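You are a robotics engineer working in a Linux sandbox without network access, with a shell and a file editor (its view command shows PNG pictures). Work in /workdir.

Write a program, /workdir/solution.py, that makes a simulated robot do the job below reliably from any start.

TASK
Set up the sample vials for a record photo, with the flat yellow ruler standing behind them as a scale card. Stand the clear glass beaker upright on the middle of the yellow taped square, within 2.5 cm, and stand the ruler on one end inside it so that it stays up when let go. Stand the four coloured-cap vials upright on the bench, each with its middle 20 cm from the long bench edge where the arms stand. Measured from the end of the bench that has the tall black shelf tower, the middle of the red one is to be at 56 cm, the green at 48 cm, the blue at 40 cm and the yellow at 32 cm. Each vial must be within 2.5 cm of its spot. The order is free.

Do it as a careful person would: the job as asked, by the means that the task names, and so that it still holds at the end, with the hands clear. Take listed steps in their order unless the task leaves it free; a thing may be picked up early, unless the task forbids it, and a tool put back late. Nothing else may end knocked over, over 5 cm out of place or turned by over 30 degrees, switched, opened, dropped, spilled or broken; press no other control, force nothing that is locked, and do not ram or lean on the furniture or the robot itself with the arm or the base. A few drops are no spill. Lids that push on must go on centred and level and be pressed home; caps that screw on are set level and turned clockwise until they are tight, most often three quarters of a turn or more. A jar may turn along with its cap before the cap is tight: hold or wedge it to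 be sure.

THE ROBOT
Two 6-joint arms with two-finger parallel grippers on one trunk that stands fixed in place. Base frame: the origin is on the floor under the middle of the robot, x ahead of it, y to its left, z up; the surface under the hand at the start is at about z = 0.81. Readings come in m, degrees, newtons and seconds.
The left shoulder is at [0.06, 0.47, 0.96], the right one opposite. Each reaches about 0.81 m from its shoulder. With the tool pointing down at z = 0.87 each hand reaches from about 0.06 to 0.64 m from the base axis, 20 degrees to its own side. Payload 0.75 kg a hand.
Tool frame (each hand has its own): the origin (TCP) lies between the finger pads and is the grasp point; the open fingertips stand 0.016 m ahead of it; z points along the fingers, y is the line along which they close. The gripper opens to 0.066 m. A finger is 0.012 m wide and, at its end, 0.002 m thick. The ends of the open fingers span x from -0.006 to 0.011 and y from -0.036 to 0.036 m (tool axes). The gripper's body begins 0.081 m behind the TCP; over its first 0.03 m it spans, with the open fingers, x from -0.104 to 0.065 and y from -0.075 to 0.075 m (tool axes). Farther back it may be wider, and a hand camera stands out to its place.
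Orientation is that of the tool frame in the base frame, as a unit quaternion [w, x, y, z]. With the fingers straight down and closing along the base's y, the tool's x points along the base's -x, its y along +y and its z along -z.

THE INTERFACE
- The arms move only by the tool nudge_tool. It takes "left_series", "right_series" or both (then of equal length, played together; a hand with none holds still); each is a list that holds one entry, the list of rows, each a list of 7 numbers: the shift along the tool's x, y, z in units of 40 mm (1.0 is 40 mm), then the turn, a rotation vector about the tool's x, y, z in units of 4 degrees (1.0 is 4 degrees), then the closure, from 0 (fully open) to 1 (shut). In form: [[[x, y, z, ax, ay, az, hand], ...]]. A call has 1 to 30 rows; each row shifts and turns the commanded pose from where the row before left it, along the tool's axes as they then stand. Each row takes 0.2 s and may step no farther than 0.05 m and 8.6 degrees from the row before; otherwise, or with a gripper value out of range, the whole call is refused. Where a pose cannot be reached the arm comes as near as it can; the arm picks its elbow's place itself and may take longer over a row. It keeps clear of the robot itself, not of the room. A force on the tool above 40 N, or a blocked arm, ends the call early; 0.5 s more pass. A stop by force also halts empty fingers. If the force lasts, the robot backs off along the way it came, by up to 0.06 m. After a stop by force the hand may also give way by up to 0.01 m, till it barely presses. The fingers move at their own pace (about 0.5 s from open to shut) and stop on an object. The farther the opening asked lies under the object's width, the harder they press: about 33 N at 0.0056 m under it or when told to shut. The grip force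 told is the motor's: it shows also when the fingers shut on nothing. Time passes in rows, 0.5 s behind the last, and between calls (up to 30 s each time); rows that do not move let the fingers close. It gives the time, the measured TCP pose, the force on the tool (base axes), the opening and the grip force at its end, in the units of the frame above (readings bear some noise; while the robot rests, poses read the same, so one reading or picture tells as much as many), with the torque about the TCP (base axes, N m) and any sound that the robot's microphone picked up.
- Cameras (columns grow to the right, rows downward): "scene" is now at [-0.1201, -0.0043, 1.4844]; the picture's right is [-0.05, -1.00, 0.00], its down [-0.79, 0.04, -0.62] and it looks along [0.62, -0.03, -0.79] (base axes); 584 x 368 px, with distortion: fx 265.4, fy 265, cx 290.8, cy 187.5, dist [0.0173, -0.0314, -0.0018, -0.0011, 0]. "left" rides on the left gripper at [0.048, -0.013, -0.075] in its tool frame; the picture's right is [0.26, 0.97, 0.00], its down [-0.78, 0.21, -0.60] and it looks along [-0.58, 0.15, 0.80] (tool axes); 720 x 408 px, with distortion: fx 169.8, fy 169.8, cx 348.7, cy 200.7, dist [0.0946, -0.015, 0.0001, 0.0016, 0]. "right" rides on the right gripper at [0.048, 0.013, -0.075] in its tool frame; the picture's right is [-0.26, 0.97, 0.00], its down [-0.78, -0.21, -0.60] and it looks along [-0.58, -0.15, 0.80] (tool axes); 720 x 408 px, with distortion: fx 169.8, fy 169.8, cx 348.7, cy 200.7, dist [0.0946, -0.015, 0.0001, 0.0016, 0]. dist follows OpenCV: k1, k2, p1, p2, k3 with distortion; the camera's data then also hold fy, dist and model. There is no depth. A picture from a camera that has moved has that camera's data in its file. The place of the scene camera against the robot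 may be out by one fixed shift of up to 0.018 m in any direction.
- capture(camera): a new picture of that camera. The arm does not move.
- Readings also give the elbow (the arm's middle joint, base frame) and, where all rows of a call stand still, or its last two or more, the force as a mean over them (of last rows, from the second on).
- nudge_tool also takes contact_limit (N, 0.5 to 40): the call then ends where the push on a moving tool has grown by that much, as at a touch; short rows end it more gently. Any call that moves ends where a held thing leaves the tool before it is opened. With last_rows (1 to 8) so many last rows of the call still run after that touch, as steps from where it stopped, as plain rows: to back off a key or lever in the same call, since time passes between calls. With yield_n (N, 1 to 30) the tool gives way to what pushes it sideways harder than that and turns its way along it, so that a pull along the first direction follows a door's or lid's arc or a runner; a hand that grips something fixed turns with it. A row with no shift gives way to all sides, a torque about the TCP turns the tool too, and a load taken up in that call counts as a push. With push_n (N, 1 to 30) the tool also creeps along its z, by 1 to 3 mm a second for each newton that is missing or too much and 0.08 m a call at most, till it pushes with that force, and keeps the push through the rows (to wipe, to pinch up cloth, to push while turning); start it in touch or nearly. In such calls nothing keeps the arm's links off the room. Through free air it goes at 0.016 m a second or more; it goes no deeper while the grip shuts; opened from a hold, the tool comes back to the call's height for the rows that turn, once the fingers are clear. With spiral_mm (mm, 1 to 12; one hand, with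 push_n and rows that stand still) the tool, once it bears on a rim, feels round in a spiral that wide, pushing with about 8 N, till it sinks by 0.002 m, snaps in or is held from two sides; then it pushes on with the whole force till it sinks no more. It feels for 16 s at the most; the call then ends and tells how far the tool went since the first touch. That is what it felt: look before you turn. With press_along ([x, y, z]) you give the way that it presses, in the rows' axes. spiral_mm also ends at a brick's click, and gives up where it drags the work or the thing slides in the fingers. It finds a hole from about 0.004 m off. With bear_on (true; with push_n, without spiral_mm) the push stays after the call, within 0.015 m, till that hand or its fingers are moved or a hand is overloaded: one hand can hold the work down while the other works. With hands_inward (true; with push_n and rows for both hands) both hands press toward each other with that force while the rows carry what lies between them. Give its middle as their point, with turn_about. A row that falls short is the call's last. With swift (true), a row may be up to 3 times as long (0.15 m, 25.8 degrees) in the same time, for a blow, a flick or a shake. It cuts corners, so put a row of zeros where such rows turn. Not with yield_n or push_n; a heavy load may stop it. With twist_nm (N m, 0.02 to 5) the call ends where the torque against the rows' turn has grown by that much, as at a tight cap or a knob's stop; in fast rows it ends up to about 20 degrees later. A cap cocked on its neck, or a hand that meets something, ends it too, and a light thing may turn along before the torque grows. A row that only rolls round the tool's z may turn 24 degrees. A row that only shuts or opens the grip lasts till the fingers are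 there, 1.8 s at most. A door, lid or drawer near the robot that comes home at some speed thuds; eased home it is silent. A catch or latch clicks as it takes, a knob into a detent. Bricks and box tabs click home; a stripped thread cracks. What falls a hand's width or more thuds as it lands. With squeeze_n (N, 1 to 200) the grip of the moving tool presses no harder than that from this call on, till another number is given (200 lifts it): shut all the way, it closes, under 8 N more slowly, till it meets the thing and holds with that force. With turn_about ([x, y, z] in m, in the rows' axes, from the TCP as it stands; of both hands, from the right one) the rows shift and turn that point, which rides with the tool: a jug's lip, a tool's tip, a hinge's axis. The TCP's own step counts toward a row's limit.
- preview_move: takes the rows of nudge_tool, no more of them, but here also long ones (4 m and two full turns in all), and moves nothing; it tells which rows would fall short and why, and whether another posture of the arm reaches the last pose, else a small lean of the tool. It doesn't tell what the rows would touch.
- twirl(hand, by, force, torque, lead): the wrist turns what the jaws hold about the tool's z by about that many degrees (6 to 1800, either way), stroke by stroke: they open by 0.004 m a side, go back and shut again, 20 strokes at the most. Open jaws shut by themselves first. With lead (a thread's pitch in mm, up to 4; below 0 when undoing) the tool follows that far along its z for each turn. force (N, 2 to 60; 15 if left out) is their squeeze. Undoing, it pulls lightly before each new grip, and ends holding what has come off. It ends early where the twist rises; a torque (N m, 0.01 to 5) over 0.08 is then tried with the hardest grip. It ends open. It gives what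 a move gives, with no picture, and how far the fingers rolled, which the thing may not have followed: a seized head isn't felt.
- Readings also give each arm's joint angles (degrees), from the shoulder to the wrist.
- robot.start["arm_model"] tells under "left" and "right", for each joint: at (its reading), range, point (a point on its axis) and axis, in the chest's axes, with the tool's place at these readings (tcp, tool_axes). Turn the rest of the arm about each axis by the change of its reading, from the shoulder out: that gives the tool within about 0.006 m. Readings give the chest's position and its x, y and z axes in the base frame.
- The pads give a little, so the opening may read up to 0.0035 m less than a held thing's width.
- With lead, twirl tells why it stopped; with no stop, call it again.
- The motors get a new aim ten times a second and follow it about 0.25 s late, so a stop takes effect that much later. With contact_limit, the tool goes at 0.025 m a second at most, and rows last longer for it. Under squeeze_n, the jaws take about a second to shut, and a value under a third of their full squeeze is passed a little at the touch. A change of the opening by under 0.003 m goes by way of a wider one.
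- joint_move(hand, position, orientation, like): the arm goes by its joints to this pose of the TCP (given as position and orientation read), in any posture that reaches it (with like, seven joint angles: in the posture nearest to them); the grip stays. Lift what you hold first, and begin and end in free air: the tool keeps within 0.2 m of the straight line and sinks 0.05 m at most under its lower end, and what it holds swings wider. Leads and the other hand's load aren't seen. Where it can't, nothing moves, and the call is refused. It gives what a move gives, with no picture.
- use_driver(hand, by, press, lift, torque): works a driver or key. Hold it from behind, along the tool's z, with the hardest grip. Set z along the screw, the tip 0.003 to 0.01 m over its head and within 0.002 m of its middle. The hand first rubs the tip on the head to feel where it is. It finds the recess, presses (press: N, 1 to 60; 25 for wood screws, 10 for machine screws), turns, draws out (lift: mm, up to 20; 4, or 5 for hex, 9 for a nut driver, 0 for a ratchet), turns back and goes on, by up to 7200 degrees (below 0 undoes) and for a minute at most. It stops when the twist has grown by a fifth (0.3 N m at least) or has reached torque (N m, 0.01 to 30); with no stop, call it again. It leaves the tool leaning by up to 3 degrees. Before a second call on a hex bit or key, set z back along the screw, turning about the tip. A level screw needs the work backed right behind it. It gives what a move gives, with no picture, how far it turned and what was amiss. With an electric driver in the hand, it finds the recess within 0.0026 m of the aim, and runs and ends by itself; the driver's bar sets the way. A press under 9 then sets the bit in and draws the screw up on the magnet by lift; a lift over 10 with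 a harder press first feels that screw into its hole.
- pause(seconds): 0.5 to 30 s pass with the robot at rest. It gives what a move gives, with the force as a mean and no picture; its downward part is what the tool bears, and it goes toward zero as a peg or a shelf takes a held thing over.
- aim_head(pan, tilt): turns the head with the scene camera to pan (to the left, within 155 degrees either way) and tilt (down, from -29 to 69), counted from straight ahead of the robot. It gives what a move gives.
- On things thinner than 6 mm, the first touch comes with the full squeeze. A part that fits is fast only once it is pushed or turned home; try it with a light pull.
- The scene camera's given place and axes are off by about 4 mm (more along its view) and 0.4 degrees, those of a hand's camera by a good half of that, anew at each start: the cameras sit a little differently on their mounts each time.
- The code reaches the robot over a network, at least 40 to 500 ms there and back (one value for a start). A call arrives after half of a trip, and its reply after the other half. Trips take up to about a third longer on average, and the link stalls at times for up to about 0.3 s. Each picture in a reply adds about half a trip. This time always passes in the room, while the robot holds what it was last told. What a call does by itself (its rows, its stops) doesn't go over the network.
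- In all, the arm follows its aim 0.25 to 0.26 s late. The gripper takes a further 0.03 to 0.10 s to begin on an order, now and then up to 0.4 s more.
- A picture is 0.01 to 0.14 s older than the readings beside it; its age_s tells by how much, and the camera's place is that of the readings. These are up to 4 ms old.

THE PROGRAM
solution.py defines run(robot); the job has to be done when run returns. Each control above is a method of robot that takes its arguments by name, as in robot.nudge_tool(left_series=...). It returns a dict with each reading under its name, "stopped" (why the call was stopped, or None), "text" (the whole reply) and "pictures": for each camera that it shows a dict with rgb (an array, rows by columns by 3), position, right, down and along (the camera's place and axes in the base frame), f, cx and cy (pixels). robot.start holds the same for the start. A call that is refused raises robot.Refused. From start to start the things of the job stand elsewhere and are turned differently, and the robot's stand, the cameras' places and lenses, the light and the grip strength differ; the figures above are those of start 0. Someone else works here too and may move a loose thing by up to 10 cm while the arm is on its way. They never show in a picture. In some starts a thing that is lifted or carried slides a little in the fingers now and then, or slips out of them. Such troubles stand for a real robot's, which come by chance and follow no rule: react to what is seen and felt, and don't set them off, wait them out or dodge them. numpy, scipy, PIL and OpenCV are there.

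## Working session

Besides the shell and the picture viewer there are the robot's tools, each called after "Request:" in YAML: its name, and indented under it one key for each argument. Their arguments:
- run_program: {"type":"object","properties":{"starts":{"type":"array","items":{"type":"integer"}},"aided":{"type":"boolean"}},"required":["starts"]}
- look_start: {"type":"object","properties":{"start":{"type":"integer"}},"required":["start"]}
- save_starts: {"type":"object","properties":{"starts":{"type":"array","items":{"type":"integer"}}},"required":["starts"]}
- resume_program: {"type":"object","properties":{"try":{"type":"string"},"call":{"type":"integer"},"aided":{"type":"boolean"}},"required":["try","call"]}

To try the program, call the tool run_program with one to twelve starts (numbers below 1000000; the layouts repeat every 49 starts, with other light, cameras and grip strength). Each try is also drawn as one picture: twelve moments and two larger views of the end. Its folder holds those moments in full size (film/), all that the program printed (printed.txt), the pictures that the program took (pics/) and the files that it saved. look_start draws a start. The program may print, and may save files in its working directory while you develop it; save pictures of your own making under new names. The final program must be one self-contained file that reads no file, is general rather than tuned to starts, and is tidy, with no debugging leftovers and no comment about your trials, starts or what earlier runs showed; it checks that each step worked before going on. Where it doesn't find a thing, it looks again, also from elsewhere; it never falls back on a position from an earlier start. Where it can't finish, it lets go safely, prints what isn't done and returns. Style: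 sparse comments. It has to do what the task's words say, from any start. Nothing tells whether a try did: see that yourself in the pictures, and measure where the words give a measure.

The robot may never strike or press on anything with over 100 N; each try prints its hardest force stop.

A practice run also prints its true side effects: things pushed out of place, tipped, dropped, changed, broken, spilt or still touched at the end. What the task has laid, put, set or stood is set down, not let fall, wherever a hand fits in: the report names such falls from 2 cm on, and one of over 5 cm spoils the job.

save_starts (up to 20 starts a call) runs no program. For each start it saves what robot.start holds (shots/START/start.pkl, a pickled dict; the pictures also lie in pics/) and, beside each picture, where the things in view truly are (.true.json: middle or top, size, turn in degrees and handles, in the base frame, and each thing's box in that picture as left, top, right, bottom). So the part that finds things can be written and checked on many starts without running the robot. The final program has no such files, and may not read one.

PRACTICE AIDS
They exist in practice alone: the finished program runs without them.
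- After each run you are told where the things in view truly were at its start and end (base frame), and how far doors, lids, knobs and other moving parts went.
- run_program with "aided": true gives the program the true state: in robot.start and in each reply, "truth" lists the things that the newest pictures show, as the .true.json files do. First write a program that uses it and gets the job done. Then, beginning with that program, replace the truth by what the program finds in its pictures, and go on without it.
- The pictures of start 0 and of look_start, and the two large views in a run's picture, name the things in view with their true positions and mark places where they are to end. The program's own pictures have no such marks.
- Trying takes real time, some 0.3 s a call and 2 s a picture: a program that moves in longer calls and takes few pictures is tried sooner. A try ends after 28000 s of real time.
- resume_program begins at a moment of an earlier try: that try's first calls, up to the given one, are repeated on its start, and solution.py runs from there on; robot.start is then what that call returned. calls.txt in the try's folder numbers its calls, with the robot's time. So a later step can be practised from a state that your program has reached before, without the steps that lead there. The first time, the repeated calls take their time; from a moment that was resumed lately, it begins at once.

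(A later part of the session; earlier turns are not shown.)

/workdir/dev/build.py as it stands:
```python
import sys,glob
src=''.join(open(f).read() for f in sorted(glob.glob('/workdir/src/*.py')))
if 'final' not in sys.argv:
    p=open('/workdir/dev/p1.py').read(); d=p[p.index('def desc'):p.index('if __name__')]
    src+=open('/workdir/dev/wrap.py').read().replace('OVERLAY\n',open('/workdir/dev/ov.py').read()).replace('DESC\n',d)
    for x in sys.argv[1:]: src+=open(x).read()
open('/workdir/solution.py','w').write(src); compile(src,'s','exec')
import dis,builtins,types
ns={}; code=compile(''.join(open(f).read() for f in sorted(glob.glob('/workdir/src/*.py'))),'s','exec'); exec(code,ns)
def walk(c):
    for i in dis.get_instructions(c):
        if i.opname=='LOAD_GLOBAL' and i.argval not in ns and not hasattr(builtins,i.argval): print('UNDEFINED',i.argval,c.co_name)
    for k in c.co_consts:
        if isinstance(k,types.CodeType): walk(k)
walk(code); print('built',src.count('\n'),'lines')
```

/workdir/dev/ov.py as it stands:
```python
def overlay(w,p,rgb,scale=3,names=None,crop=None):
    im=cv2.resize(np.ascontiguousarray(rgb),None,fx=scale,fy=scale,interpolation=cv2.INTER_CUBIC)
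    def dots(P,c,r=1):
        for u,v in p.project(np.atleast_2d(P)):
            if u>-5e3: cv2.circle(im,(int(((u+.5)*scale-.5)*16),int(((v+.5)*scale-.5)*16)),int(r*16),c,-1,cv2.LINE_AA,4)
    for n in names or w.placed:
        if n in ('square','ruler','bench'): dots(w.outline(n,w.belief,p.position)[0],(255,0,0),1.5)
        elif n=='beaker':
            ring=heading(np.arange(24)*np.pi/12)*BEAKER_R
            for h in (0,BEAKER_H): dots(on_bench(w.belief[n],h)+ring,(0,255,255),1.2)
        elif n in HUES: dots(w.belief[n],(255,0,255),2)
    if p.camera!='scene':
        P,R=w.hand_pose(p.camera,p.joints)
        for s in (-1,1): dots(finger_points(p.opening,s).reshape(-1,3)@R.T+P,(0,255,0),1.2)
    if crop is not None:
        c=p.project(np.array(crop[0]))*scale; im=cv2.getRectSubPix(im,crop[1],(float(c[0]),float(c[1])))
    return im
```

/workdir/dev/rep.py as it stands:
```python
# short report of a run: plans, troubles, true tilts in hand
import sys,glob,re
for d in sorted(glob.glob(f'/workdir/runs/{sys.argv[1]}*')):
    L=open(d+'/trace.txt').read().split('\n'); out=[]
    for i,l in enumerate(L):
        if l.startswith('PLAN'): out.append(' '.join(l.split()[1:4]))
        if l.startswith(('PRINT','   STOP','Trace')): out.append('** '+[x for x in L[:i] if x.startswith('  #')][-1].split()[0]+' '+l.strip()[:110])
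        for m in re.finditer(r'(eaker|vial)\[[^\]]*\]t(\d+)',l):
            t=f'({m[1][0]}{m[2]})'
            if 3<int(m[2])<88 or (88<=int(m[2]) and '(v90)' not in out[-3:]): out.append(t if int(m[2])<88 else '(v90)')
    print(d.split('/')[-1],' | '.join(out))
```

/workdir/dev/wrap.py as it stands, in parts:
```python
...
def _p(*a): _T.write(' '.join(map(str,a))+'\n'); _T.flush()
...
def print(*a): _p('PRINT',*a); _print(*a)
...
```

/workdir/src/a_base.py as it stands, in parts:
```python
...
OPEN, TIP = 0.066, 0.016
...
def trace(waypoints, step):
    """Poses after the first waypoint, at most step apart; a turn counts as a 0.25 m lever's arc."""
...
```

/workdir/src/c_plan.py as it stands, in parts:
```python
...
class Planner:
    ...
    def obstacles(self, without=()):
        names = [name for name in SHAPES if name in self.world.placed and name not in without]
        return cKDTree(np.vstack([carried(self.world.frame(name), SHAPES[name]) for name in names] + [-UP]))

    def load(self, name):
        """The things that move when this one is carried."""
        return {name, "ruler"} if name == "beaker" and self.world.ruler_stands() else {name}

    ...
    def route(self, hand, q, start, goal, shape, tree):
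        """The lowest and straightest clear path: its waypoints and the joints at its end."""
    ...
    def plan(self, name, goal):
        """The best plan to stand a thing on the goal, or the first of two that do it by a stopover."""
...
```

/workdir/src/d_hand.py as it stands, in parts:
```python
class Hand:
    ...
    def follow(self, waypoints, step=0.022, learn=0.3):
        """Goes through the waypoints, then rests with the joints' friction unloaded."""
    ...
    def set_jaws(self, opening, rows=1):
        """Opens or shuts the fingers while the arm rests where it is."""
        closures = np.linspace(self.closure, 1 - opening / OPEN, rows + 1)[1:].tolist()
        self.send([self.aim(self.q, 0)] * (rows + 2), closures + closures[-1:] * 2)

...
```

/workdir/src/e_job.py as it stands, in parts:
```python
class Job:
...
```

Request:
run_program:
  starts: [8,12,13,14,50,52,54,49]
  aided: true

```text
start 8: the program ran to its end; ended at 430 s after 182 calls; force stops 0; side effects: none; picture: runs/016_start8/film.png
truly, at the start (base frame, m): sample vial middle [0.442, 0.198, 0.833], turned 109.0 degrees; black bench top [0.588, 0.165, 0.81], turned -90.0 degrees; sample vial middle [0.51, 0.183, 0.833], turned 146.0 degrees; lab beaker middle [0.53, -0.124, 0.857], turned 125.0 degrees; yellow taped square top [0.542, -0.01, 0.81], turned -90.0 degrees; ruler middle [0.343, 0.055, 0.811], turned -94.0 degrees; sample vial middle [0.419, -0.266, 0.833], turned 178.0 degrees; sample vial middle [0.484, -0.238, 0.833], turned -86.0 degrees; microplate lid middle [0.606, 0.14, 0.823], turned -90.0 degrees; microplate middle [0.606, 0.14, 0.817], turned -90.0 degrees
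truly, at the end (base frame, m): sample vial middle [0.435, 0.114, 0.833], turned 101.0 degrees; black bench top [0.588, 0.165, 0.81], turned -90.0 degrees; sample vial middle [0.436, 0.034, 0.833], turned 129.0 degrees; lab beaker middle [0.545, -0.008, 0.857], turned 144.0 degrees; yellow taped square top [0.542, -0.01, 0.81], turned -90.0 degrees; ruler middle [0.59, -0.028, 0.952], turned -24.0 degrees; sample vial middle [0.436, -0.045, 0.833], turned -163.0 degrees; sample vial middle [0.438, -0.125, 0.833], turned -72.0 degrees; microplate middle [0.614, 0.485, 0.817], turned -88.0 degrees; vial rack middle [0.619, 0.31, 0.824], turned -90.0 degrees; twenty gram test weight middle [0.614, 0.626, 0.827], turned -90.0 degrees
truly, parts that move: front clamp jaw slides from -1 (shut) to 3 (open) mm: -1.1 at the start, -1.1 to -1.1 on the way, -1.1 at the end; rear clamp jaw slides from -1 (shut) to 3 (open) mm: -1.1 at the start, -1.1 to -1.1 on the way, -1.1 at the end; clamp valve turns from 0 (shut) to 90 (open) degrees: 0 at the start, 0 to 0 on the way, 0 at the end; emergency stop slides from 0 (shut) to 6 (open) mm: 0 at the start, 0 to 0 on the way, 0 at the end; air pump switch turns from 0 (shut) to 90 (open) degrees: 0 at the start, 0 to 0 on the way, 0 at the end
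everything is in place

start 12: the program ran to its end; ended at 427 s after 198 calls; force stops 0; side effects: none; picture: runs/016_start12/film.png
truly, at the start (base frame, m): sample vial middle [0.338, 0.305, 0.833], turned -96.0 degrees; black bench top [0.588, 0.265, 0.81], turned -90.0 degrees; sample vial middle [0.392, 0.296, 0.833], turned 136.0 degrees; lab beaker middle [0.558, -0.062, 0.857], turned -148.0 degrees; yellow taped square top [0.542, 0.09, 0.81], turned -90.0 degrees; ruler middle [0.287, 0.063, 0.811], turned 106.0 degrees; sample vial middle [0.308, -0.119, 0.833], turned -151.0 degrees; sample vial middle [0.396, -0.133, 0.833], turned 160.0 degrees; microplate lid middle [0.504, 0.24, 0.823], turned -90.0 degrees; microplate middle [0.504, 0.24, 0.817], turned -90.0 degrees; vial rack middle [0.517, 0.41, 0.824], turned -90.0 degrees
truly, at the end (base frame, m): sample vial middle [0.436, 0.214, 0.833], turned -99.0 degrees; black bench top [0.588, 0.265, 0.81], turned -90.0 degrees; sample vial middle [0.434, 0.135, 0.833], turned 107.0 degrees; lab beaker middle [0.541, 0.089, 0.857], turned -50.0 degrees; yellow taped square top [0.542, 0.09, 0.81], turned -90.0 degrees; ruler middle [0.592, 0.082, 0.952], turned 173.0 degrees; sample vial middle [0.435, 0.054, 0.833], turned -121.0 degrees; sample vial middle [0.439, -0.021, 0.833], turned -167.0 degrees; vial rack middle [0.517, 0.41, 0.824], turned -90.0 degrees; microplate lid middle [0.504, 0.24, 0.823], turned -90.0 degrees; microplate middle [0.504, 0.24, 0.817], turned -90.0 degrees; microplate middle [0.512, 0.585, 0.817], turned -88.0 degrees
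truly, parts that move: front clamp jaw slides from -1 (shut) to 3 (open) mm: -1.1 at the start, -1.1 to -1.1 on the way, -1.1 at the end; rear clamp jaw slides from -1 (shut) to 3 (open) mm: -1.1 at the start, -1.1 to -1.1 on the way, -1.1 at the end; clamp valve turns from 0 (shut) to 90 (open) degrees: 0 at the start, 0 to 0 on the way, 0 at the end
beaker: it is not where it was
everything is in place

start 13: the program ran to its end; ended at 343 s after 156 calls; force stops 0; side effects: none; picture: runs/016_start13/film.png
truly, at the start (base frame, m): sample vial middle [0.399, 0.25, 0.833], turned -84.0 degrees; black bench top [0.588, 0.215, 0.81], turned -90.0 degrees; sample vial middle [0.486, 0.235, 0.833], turned -11.0 degrees; lab beaker middle [0.445, -0.049, 0.857], turned 77.0 degrees; yellow taped square top [0.542, 0.04, 0.81], turned -90.0 degrees; ruler middle [0.308, 0.091, 0.811], turned 91.0 degrees; sample vial middle [0.374, -0.178, 0.833], turned 78.0 degrees; sample vial middle [0.459, -0.174, 0.833], turned -51.0 degrees; microplate lid middle [0.58, 0.19, 0.823], turned -90.0 degrees; microplate middle [0.58, 0.19, 0.817], turned -90.0 degrees
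truly, at the end (base frame, m): sample vial middle [0.436, 0.165, 0.833], turned -91.0 degrees; black bench top [0.588, 0.215, 0.81], turned -90.0 degrees; sample vial middle [0.436, 0.085, 0.833], turned -31.0 degrees; lab beaker middle [0.549, 0.036, 0.857], turned 94.0 degrees; yellow taped square top [0.542, 0.04, 0.81], turned -90.0 degrees; ruler middle [0.597, 0.023, 0.952], turned 164.0 degrees; sample vial middle [0.439, 0.008, 0.833], turned 111.0 degrees; sample vial middle [0.438, -0.073, 0.833], turned -41.0 degrees; vial rack middle [0.593, 0.36, 0.824], turned -90.0 degrees; microplate middle [0.588, 0.535, 0.817], turned -88.0 degrees; microplate lid middle [0.58, 0.19, 0.823], turned -90.0 degrees; microplate middle [0.58, 0.19, 0.817], turned -90.0 degrees
truly, parts that move: front clamp jaw slides from -1 (shut) to 3 (open) mm: -1.1 at the start, -1.1 to -1.1 on the way, -1.1 at the end; rear clamp jaw slides from -1 (shut) to 3 (open) mm: -1.1 at the start, -1.1 to -1.1 on the way, -1.1 at the end; clamp valve turns from 0 (shut) to 90 (open) degrees: 0 at the start, 0 to 0 on the way, 0 at the end; emergency stop slides from 0 (shut) to 6 (open) mm: 0 at the start, 0 to 0 on the way, 0 at the end; air pump switch turns from 0 (shut) to 90 (open) degrees: 0 at the start, 0 to 0 on the way, 0 at the end
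everything is in place

start 14: the program ran to its end; ended at 341 s after 159 calls; force stops 0; side effects: none; picture: runs/016_start14/film.png
truly, at the start (base frame, m): sample vial middle [0.424, 0.185, 0.833], turned 17.0 degrees; black bench top [0.588, 0.165, 0.81], turned -90.0 degrees; sample vial middle [0.487, 0.149, 0.833], turned 153.0 degrees; lab beaker middle [0.601, -0.265, 0.857], turned 146.0 degrees; yellow taped square top [0.542, -0.01, 0.81], turned -90.0 degrees; ruler middle [0.328, 0.019, 0.811], turned -105.0 degrees; sample vial middle [0.385, -0.295, 0.833], turned 115.0 degrees; sample vial middle [0.458, -0.267, 0.833], turned -27.0 degrees; microplate lid middle [0.585, 0.14, 0.823], turned -90.0 degrees; microplate middle [0.585, 0.14, 0.817], turned -90.0 degrees
truly, at the end (base frame, m): sample vial middle [0.437, 0.113, 0.833], turned 11.0 degrees; black bench top [0.588, 0.165, 0.81], turned -90.0 degrees; sample vial middle [0.436, 0.033, 0.833], turned 141.0 degrees; lab beaker middle [0.548, -0.001, 0.857], turned 169.0 degrees; yellow taped square top [0.542, -0.01, 0.81], turned -90.0 degrees; ruler middle [0.593, -0.024, 0.952], turned -27.0 degrees; sample vial middle [0.436, -0.045, 0.833], turned 172.0 degrees; sample vial middle [0.438, -0.124, 0.833], turned -13.0 degrees; microplate middle [0.593, 0.485, 0.817], turned -88.0 degrees; vial rack middle [0.598, 0.31, 0.824], turned -90.0 degrees; twenty gram test weight middle [0.593, 0.626, 0.827], turned -90.0 degrees
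truly, parts that move: front clamp jaw slides from -1 (shut) to 3 (open) mm: -1.1 at the start, -1.1 to -1.1 on the way, -1.1 at the end; rear clamp jaw slides from -1 (shut) to 3 (open) mm: -1.1 at the start, -1.1 to -1.1 on the way, -1.1 at the end; clamp valve turns from 0 (shut) to 90 (open) degrees: 0 at the start, 0 to 0 on the way, 0 at the end; emergency stop slides from 0 (shut) to 6 (open) mm: 0 at the start, 0 to 0 on the way, 0 at the end; air pump switch turns from 0 (shut) to 90 (open) degrees: 0 at the start, 0 to 0 on the way, 0 at the end
everything is in place

start 50: the program ran to its end; ended at 370 s after 157 calls; force stops 0; side effects: none; picture: runs/016_start50/film.png
truly, at the start (base frame, m): sample vial middle [0.429, 0.205, 0.833], turned -17.0 degrees; black bench top [0.588, 0.165, 0.81], turned -90.0 degrees; sample vial middle [0.518, 0.198, 0.833], turned -54.0 degrees; lab beaker middle [0.576, -0.223, 0.857], turned -51.0 degrees; yellow taped square top [0.542, -0.01, 0.81], turned -90.0 degrees; ruler middle [0.342, 0.014, 0.811], turned 100.0 degrees; sample vial middle [0.407, -0.262, 0.833], turned -69.0 degrees; sample vial middle [0.482, -0.233, 0.833], turned -28.0 degrees; microplate lid middle [0.602, 0.14, 0.823], turned -90.0 degrees
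truly, at the end (base frame, m): sample vial middle [0.438, 0.114, 0.833], turned -25.0 degrees; black bench top [0.588, 0.165, 0.81], turned -90.0 degrees; sample vial middle [0.437, 0.037, 0.833], turned -73.0 degrees; lab beaker middle [0.544, -0.006, 0.857], turned -49.0 degrees; yellow taped square top [0.542, -0.01, 0.81], turned -90.0 degrees; ruler middle [0.593, -0.025, 0.951], turned 160.0 degrees; sample vial middle [0.438, -0.041, 0.833], turned -53.0 degrees; sample vial middle [0.435, -0.123, 0.833], turned -15.0 degrees; microplate middle [0.61, 0.485, 0.817], turned -88.0 degrees; vial rack middle [0.615, 0.31, 0.824], turned -90.0 degrees; twenty gram test weight middle [0.61, 0.626, 0.827], turned -90.0 degrees
truly, parts that move: front clamp jaw slides from -1 (shut) to 3 (open) mm: -1.1 at the start, -1.1 to -1.1 on the way, -1.1 at the end; rear clamp jaw slides from -1 (shut) to 3 (open) mm: -1.1 at the start, -1.1 to -1.1 on the way, -1.1 at the end; clamp valve turns from 0 (shut) to 90 (open) degrees: 0 at the start, 0 to 0 on the way, 0 at the end; emergency stop slides from 0 (shut) to 6 (open) mm: 0 at the start, 0 to 0 on the way, 0 at the end; air pump switch turns from 0 (shut) to 90 (open) degrees: 0 at the start, 0 to 0 on the way, 0 at the end
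everything is in place

start 52: the program ran to its end; ended at 350 s after 162 calls; force stops 0; side effects: none; picture: runs/016_start52/film.png
truly, at the start (base frame, m): sample vial middle [0.472, 0.241, 0.833], turned 31.0 degrees; black bench top [0.638, 0.165, 0.81], turned -90.0 degrees; sample vial middle [0.554, 0.215, 0.833], turned 8.0 degrees; lab beaker middle [0.699, -0.184, 0.857], turned -77.0 degrees; yellow taped square top [0.592, -0.01, 0.81], turned -90.0 degrees; ruler middle [0.38, -0.007, 0.811], turned -83.0 degrees; sample vial middle [0.453, -0.269, 0.833], turned -53.0 degrees; sample vial middle [0.525, -0.264, 0.833], turned -60.0 degrees
truly, at the end (base frame, m): sample vial middle [0.484, 0.112, 0.833], turned 19.0 degrees; black bench top [0.638, 0.165, 0.81], turned -90.0 degrees; sample vial middle [0.485, 0.033, 0.833], turned 1.0 degrees; lab beaker middle [0.599, -0.003, 0.857], turned -45.0 degrees; yellow taped square top [0.592, -0.01, 0.81], turned -90.0 degrees; ruler middle [0.649, 0.013, 0.951], turned -160.0 degrees; sample vial middle [0.488, -0.043, 0.833], turned -10.0 degrees; sample vial middle [0.484, -0.125, 0.833], turned -41.0 degrees; microplate middle [0.657, 0.485, 0.817], turned -88.0 degrees
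truly, parts that move: front clamp jaw slides from -1 (shut) to 3 (open) mm: -1.1 at the start, -1.1 to -1.1 on the way, -1.1 at the end; rear clamp jaw slides from -1 (shut) to 3 (open) mm: -1.1 at the start, -1.1 to -1.1 on the way, -1.1 at the end; clamp valve turns from 0 (shut) to 90 (open) degrees: 0 at the start, 0 to 0 on the way, 0 at the end; air pump switch turns from 0 (shut) to 90 (open) degrees: 0 at the start, 0 to 0 on the way, 0 at the end; emergency stop slides from 0 (shut) to 6 (open) mm: 0 at the start, 0 to 0 on the way, 0 at the end
everything is in place

start 54: the program ran to its end; ended at 387 s after 182 calls; force stops 0; side effects: none; picture: runs/016_start54/film.png
truly, at the start (base frame, m): sample vial middle [0.399, 0.301, 0.833], turned -89.0 degrees; black bench top [0.588, 0.265, 0.81], turned -90.0 degrees; sample vial middle [0.483, 0.277, 0.833], turned -168.0 degrees; lab beaker middle [0.579, -0.147, 0.857], turned -131.0 degrees; yellow taped square top [0.542, 0.09, 0.81], turned -90.0 degrees; ruler middle [0.33, 0.094, 0.811], turned 85.0 degrees; sample vial middle [0.396, -0.155, 0.833], turned -166.0 degrees; sample vial middle [0.458, -0.157, 0.833], turned -140.0 degrees
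truly, at the end (base frame, m): sample vial middle [0.437, 0.218, 0.833], turned -109.0 degrees; black bench top [0.588, 0.265, 0.81], turned -90.0 degrees; sample vial middle [0.435, 0.139, 0.833], turned 174.0 degrees; lab beaker middle [0.549, 0.091, 0.857], turned -74.0 degrees; yellow taped square top [0.542, 0.09, 0.81], turned -90.0 degrees; ruler middle [0.6, 0.083, 0.952], turned 172.0 degrees; sample vial middle [0.435, 0.058, 0.833], turned -130.0 degrees; sample vial middle [0.437, -0.021, 0.833], turned -116.0 degrees; vial rack middle [0.601, 0.41, 0.824], turned -90.0 degrees; microplate lid middle [0.588, 0.24, 0.823], turned -90.0 degrees; microplate middle [0.588, 0.24, 0.817], turned -90.0 degrees; microplate middle [0.596, 0.585, 0.817], turned -88.0 degrees
truly, parts that move: front clamp jaw slides from -1 (shut) to 3 (open) mm: -1.1 at the start, -1.1 to -1.1 on the way, -1.1 at the end; rear clamp jaw slides from -1 (shut) to 3 (open) mm: -1.1 at the start, -1.1 to -1.1 on the way, -1.1 at the end; clamp valve turns from 0 (shut) to 90 (open) degrees: 0 at the start, 0 to 0 on the way, 0 at the end; emergency stop slides from 0 (shut) to 6 (open) mm: 0 at the start, 0 to 0 on the way, 0 at the end; air pump switch turns from 0 (shut) to 90 (open) degrees: 0 at the start, 0 to 0 on the way, 0 at the end
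everything is in place

start 49: the program ran to its end; ended at 398 s after 190 calls; force stops 0; side effects: none; picture: runs/016_start49/film.png
truly, at the start (base frame, m): sample vial middle [0.427, 0.199, 0.833], turned -168.0 degrees; black bench top [0.588, 0.115, 0.81], turned -90.0 degrees; sample vial middle [0.516, 0.15, 0.833], turned -90.0 degrees; lab beaker middle [0.651, -0.142, 0.857], turned 162.0 degrees; yellow taped square top [0.542, -0.06, 0.81], turned -90.0 degrees; ruler middle [0.388, -0.049, 0.811], turned 92.0 degrees; sample vial middle [0.455, -0.294, 0.833], turned 142.0 degrees; sample vial middle [0.501, -0.275, 0.833], turned -61.0 degrees; microplate lid middle [0.608, 0.09, 0.823], turned -90.0 degrees; microplate middle [0.608, 0.09, 0.817], turned -90.0 degrees
truly, at the end (base frame, m): sample vial middle [0.438, 0.064, 0.833], turned -178.0 degrees; black bench top [0.588, 0.115, 0.81], turned -90.0 degrees; sample vial middle [0.436, -0.014, 0.833], turned -71.0 degrees; lab beaker middle [0.544, -0.052, 0.857], turned -160.0 degrees; yellow taped square top [0.542, -0.06, 0.81], turned -90.0 degrees; ruler middle [0.592, -0.038, 0.951], turned 17.0 degrees; sample vial middle [0.436, -0.093, 0.833], turned 163.0 degrees; sample vial middle [0.438, -0.17, 0.833], turned -46.0 degrees; microplate middle [0.615, 0.435, 0.817], turned -89.0 degrees; vial rack middle [0.621, 0.26, 0.824], turned -90.0 degrees; twenty gram test weight middle [0.616, 0.576, 0.827], turned -90.0 degrees; fifty gram test weight middle [0.616, 0.607, 0.831], turned -90.0 degrees
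truly, parts that move: front clamp jaw slides from -1 (shut) to 3 (open) mm: -1.1 at the start, -1.1 to -1.1 on the way, -1.1 at the end; rear clamp jaw slides from -1 (shut) to 3 (open) mm: -1.1 at the start, -1.1 to -1.1 on the way, -1.1 at the end; clamp valve turns from 0 (shut) to 90 (open) degrees: 0 at the start, 0 to 0 on the way, 0 at the end; emergency stop slides from 0 (shut) to 6 (open) mm: 0 at the start, 0 to 0 on the way, 0 at the end; air pump switch turns from 0 (shut) to 90 (open) degrees: 0 at the start, 0 to 0 on the way, 0 at the end; shaker heat dial turns from -60 (shut) to 60 (open) degrees: -60 at the start, -60 to -60 on the way, -60 at the end
everything is in place
```

```bash
cd /workdir/dev; python3 rep.py 016; cat > ck.py <<'E'
# checks pasted "truly at the end" lines are not needed: reads runs/N/… if a report file exists
E
rm ck.py; ls ../runs/016_start8 | grep -v '^ov'; cat ../runs/016_start8/printed.txt
```

```text
016_start12 be:r c2.6 t43 | ** #17 PRINT beaker: it is not where it was | be:r c4.7 t56 | (e10) | be:l c1.4 t35 | (e5) | (e6) | ru:l c0.1 t0 | bl:l c1.2 t40 | ye:r c0.2 t28 | gr:l c0.1 t20 | re:l c0.1 t10 | NONE | ** #198 PRINT everything is in place
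016_start13 be:l c3.1 t50 | ru:l c1.4 t4 | bl:r c0.6 t35 | ye:r c0.0 t20 | gr:l c0.0 t20 | re:l c0.0 t20 | NONE | ** #156 PRINT everything is in place
016_start14 be:r c4.1 t50 | ru:l c4.2 t8 | bl:r c0.3 t28 | ye:r c0.0 t20 | gr:l c0.1 t28 | re:l c0.0 t20 | NONE | ** #159 PRINT everything is in place
016_start49 be:r c4.7 t56 | (e8) | (e10) | be:r c3.1 t50 | ru:r c2.4 t8 | bl:r c0.0 t20 | ye:r c0.0 t20 | gr:l c0.6 t35 | re:l c0.0 t20 | NONE | ** #190 PRINT everything is in place
016_start50 be:r c4.2 t50 | ru:l c3.8 t8 | bl:r c0.3 t20 | ye:r c0.0 t20 | gr:l c0.1 t28 | re:l c0.0 t20 | NONE | ** #157 PRINT everything is in place
016_start52 be:r c9.9 t56 | ru:r c8.3 t12 | bl:r c0.4 t28 | ye:r c0.0 t20 | gr:l c0.5 t35 | re:l c0.0 t20 | NONE | ** #162 PRINT everything is in place
016_start54 be:r c1.7 t35 | be:l c1.8 t43 | ru:l c0.5 t0 | bl:r c1.6 t40 | ye:r c0.2 t28 | gr:l c0.0 t20 | re:l c0.1 t20 | NONE | ** #182 PRINT everything is in place
016_start8 be:r c4.1 t50 | (e4) | (e5) | be:r c5.4 t56 | ru:l c3.3 t4 | bl:r c0.2 t20 | ye:r c0.0 t20 | gr:l c0.1 t28 | re:l c0.0 t20 | NONE | ** #182 PRINT everything is in place
calls.txt
film
film.png
log.pkl
pics
printed.txt
solution.py
trace.txt
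everything is in place
```

View /workdir/runs/016_start12/film.png

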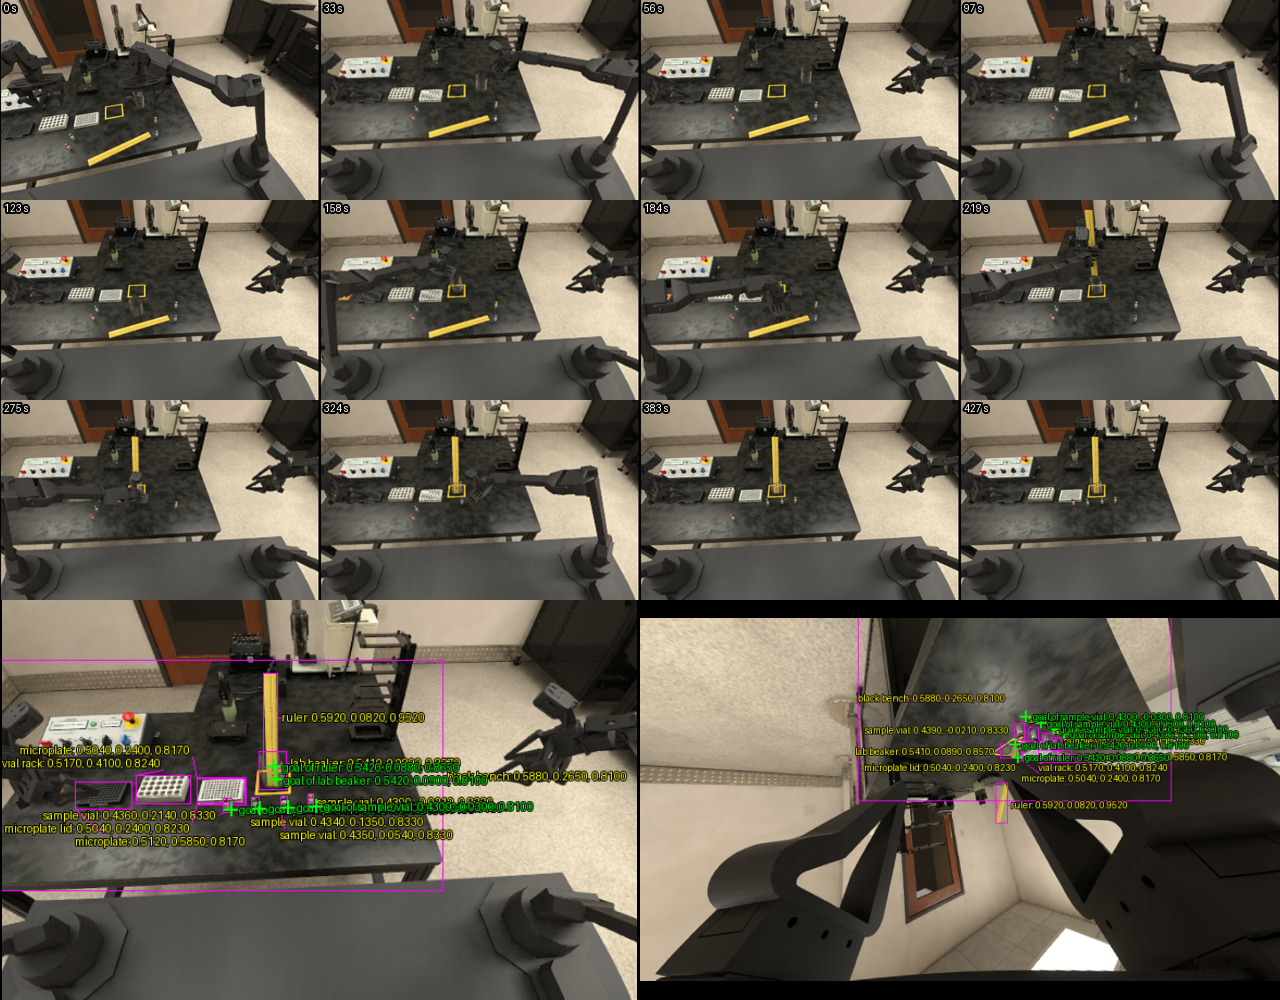

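```bash
cd /workdir; ls runs/016_start12/film; python3 -c "
import cv2
im=cv2.imread('runs/016_start12/film.png'); print(im.shape)
a=im[740:860,200:640]; b=im[690:810,850:1280]
import numpy as np
a=cv2.resize(a,None,fx=3,fy=3,interpolation=cv2.INTER_CUBIC); b=cv2.resize(b,(a.shape[1],a.shape[0]),interpolation=cv2.INTER_CUBIC)
cv2.imwrite('view/a.png',np.vstack([a,b]))"; ls shots | head -30; python3 -c "
import json,glob
f=sorted(glob.glob('/workdir/shots/12/pics/*scene*.true.json'))[0]; d=json.load(open(f))
for t in (d if isinstance(d,list) else d.get('things',d)): print(t)" | cut -c1-330 | head -20
```

```text
00_0s.png
01_33s.png
02_56s.png
03_97s.png
04_123s.png
05_158s.png
06_184s.png
07_219s.png
08_275s.png
09_324s.png
10_383s.png
11_427s.png
(1000, 1280, 3)
0
1
10
11
12
13
14
15
16
17
18
19
2
3
4
5
6
7
8
9
{'name': 'sample vial', 'centre': [0.338, 0.305, 0.833], 'size': [0.015, 0.015, 0.046], 'yaw': -96.0, 'tilt': 0, 'foot_top_z': [0.81, 0.856], 'box': [117, 264, 130, 277]}
{'name': 'black bench', 'top': [0.588, 0.265, 0.81], 'size': [1.21, 0.7], 'yaw': -90.0, 'box': [-20, 92, 370, 351]}
{'name': 'sample vial', 'centre': [0.392, 0.296, 0.833], 'size': [0.015, 0.015, 0.046], 'yaw': 136.0, 'tilt': 0, 'foot_top_z': [0.81, 0.856], 'box': [124, 245, 137, 258]}
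{'name': 'lab beaker', 'centre': [0.558, -0.062, 0.857], 'size': [0.075, 0.071, 0.095], 'yaw': -148.0, 'tilt': 0, 'foot_top_z': [0.81, 0.905], 'box': [241, 165, 264, 201]}
{'name': 'yellow taped square', 'top': [0.542, 0.09, 0.81], 'size': [0.09, 0.09], 'yaw': -90.0}
{'name': 'ruler', 'centre': [0.287, 0.063, 0.811], 'size': [0.312, 0.034, 0.003], 'yaw': 106.0, 'tilt': 0, 'foot_top_z': [0.81, 0.813], 'box': [159, 242, 277, 305]}
{'name': 'sample vial', 'centre': [0.308, -0.119, 0.833], 'size': [0.015, 0.015, 0.046], 'yaw': -151.0, 'tilt': 0, 'foot_top_z': [0.81, 0.856], 'box': [284, 240, 289, 253]}
{'name': 'sample vial', 'centre': [0.396, -0.133, 0.833], 'size': [0.015, 0.015, 0.046], 'yaw': 160.0, 'tilt': 0, 'foot_top_z': [0.81, 0.856], 'box': [282, 215, 286, 228]}
{'name': 'microplate lid', 'centre': [0.504, 0.24, 0.823], 'size': [0.128, 0.085, 0.005], 'yaw': -90.0, 'tilt': 0, 'foot_top_z': [0.82, 0.826], 'box': [132, 205, 180, 234]}
{'name': 'microplate', 'centre': [0.504, 0.24, 0.817], 'size': [0.128, 0.085, 0.014], 'yaw': -90.0, 'tilt': 0, 'foot_top_z': [0.81, 0.824], 'box': [134, 206, 180, 237]}
{'name': 'vial rack', 'centre': [0.517, 0.41, 0.824], 'size': [0.128, 0.086, 0.028], 'yaw': -90.0, 'tilt': 0, 'foot_top_z': [0.81, 0.838], 'box': [69, 209, 125, 245]}
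```

View /workdir/view/a.png

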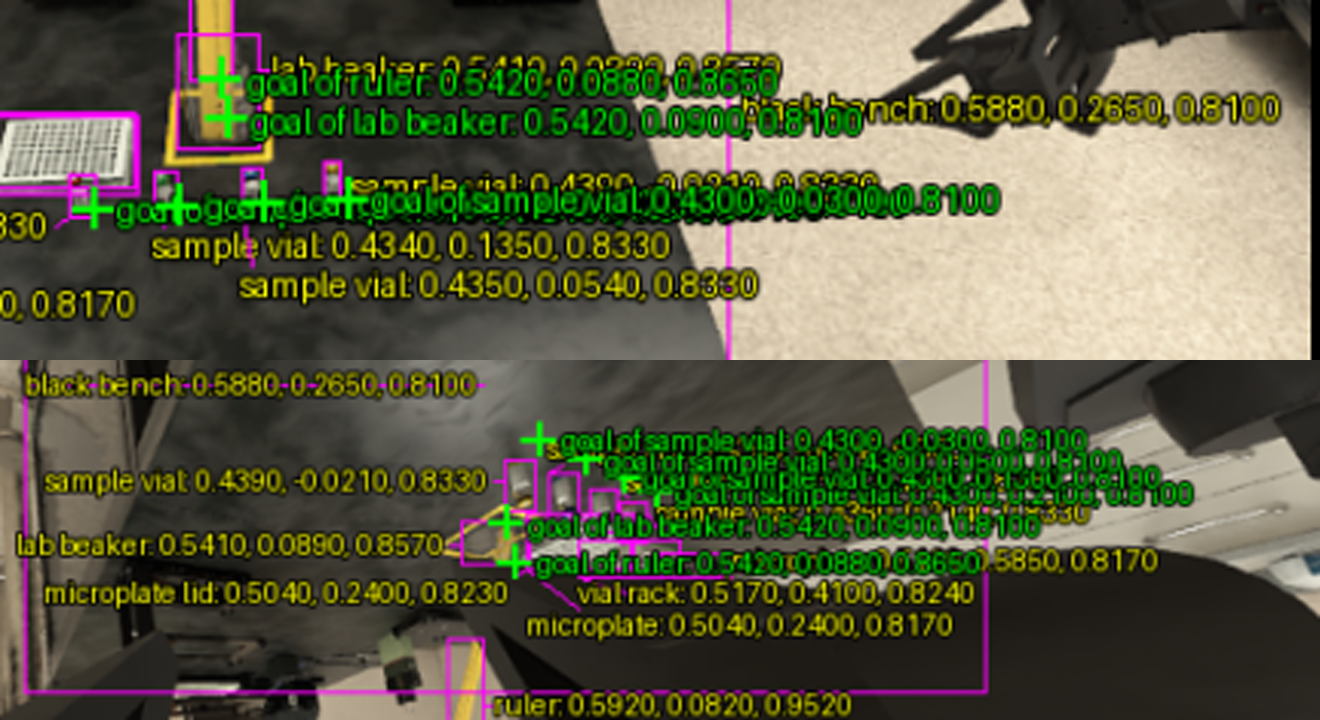

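```bash
cd /workdir/dev; cat > x4.py <<'E'

# experiment: lets go of the load part-way through its first carry
_travel=Job.travel; _att=Job.attempt; _X={'done':set()}
def _attempt(self,plan): _X['name']=plan.name; return _att(self,plan)
def _drop(self,hand,goal,shape,without=(),step=0.022):
    rng=_X.setdefault('rng',np.random.default_rng(int(abs(self.robot.start['left_position'][0])*1e4)))
    n=_X.get('name')
    if hand.closure>.99 and n in DROP and n not in _X['done']:
        _X['done'].add(n)
        way,_=self.planner.route(hand.name,hand.q,hand.pose,goal,shape,self.planner.obstacles(without))
        poses=trace(way,step); k=max(1,int(len(poses)*rng.uniform(.1,1.0)))
        hand.follow(poses[:k],step); _p('DROP',n,k,len(poses))
        hand.set_jaws(min(hand.opening+.014,OPEN),1); hand.set_jaws(0.0,1)
        if poses[k:]: hand.follow(poses[k:],step)
        return
    return _travel(self,hand,goal,shape,without,step)
Job.travel=_drop; Job.attempt=_attempt
DROP={'beaker','ruler','green','yellow'}
E
python3 build.py x4.py; rm -rf ../runs/00[2-9]* ../runs/01[0-3]*/ov*
```

```text
built 1636 lines
```

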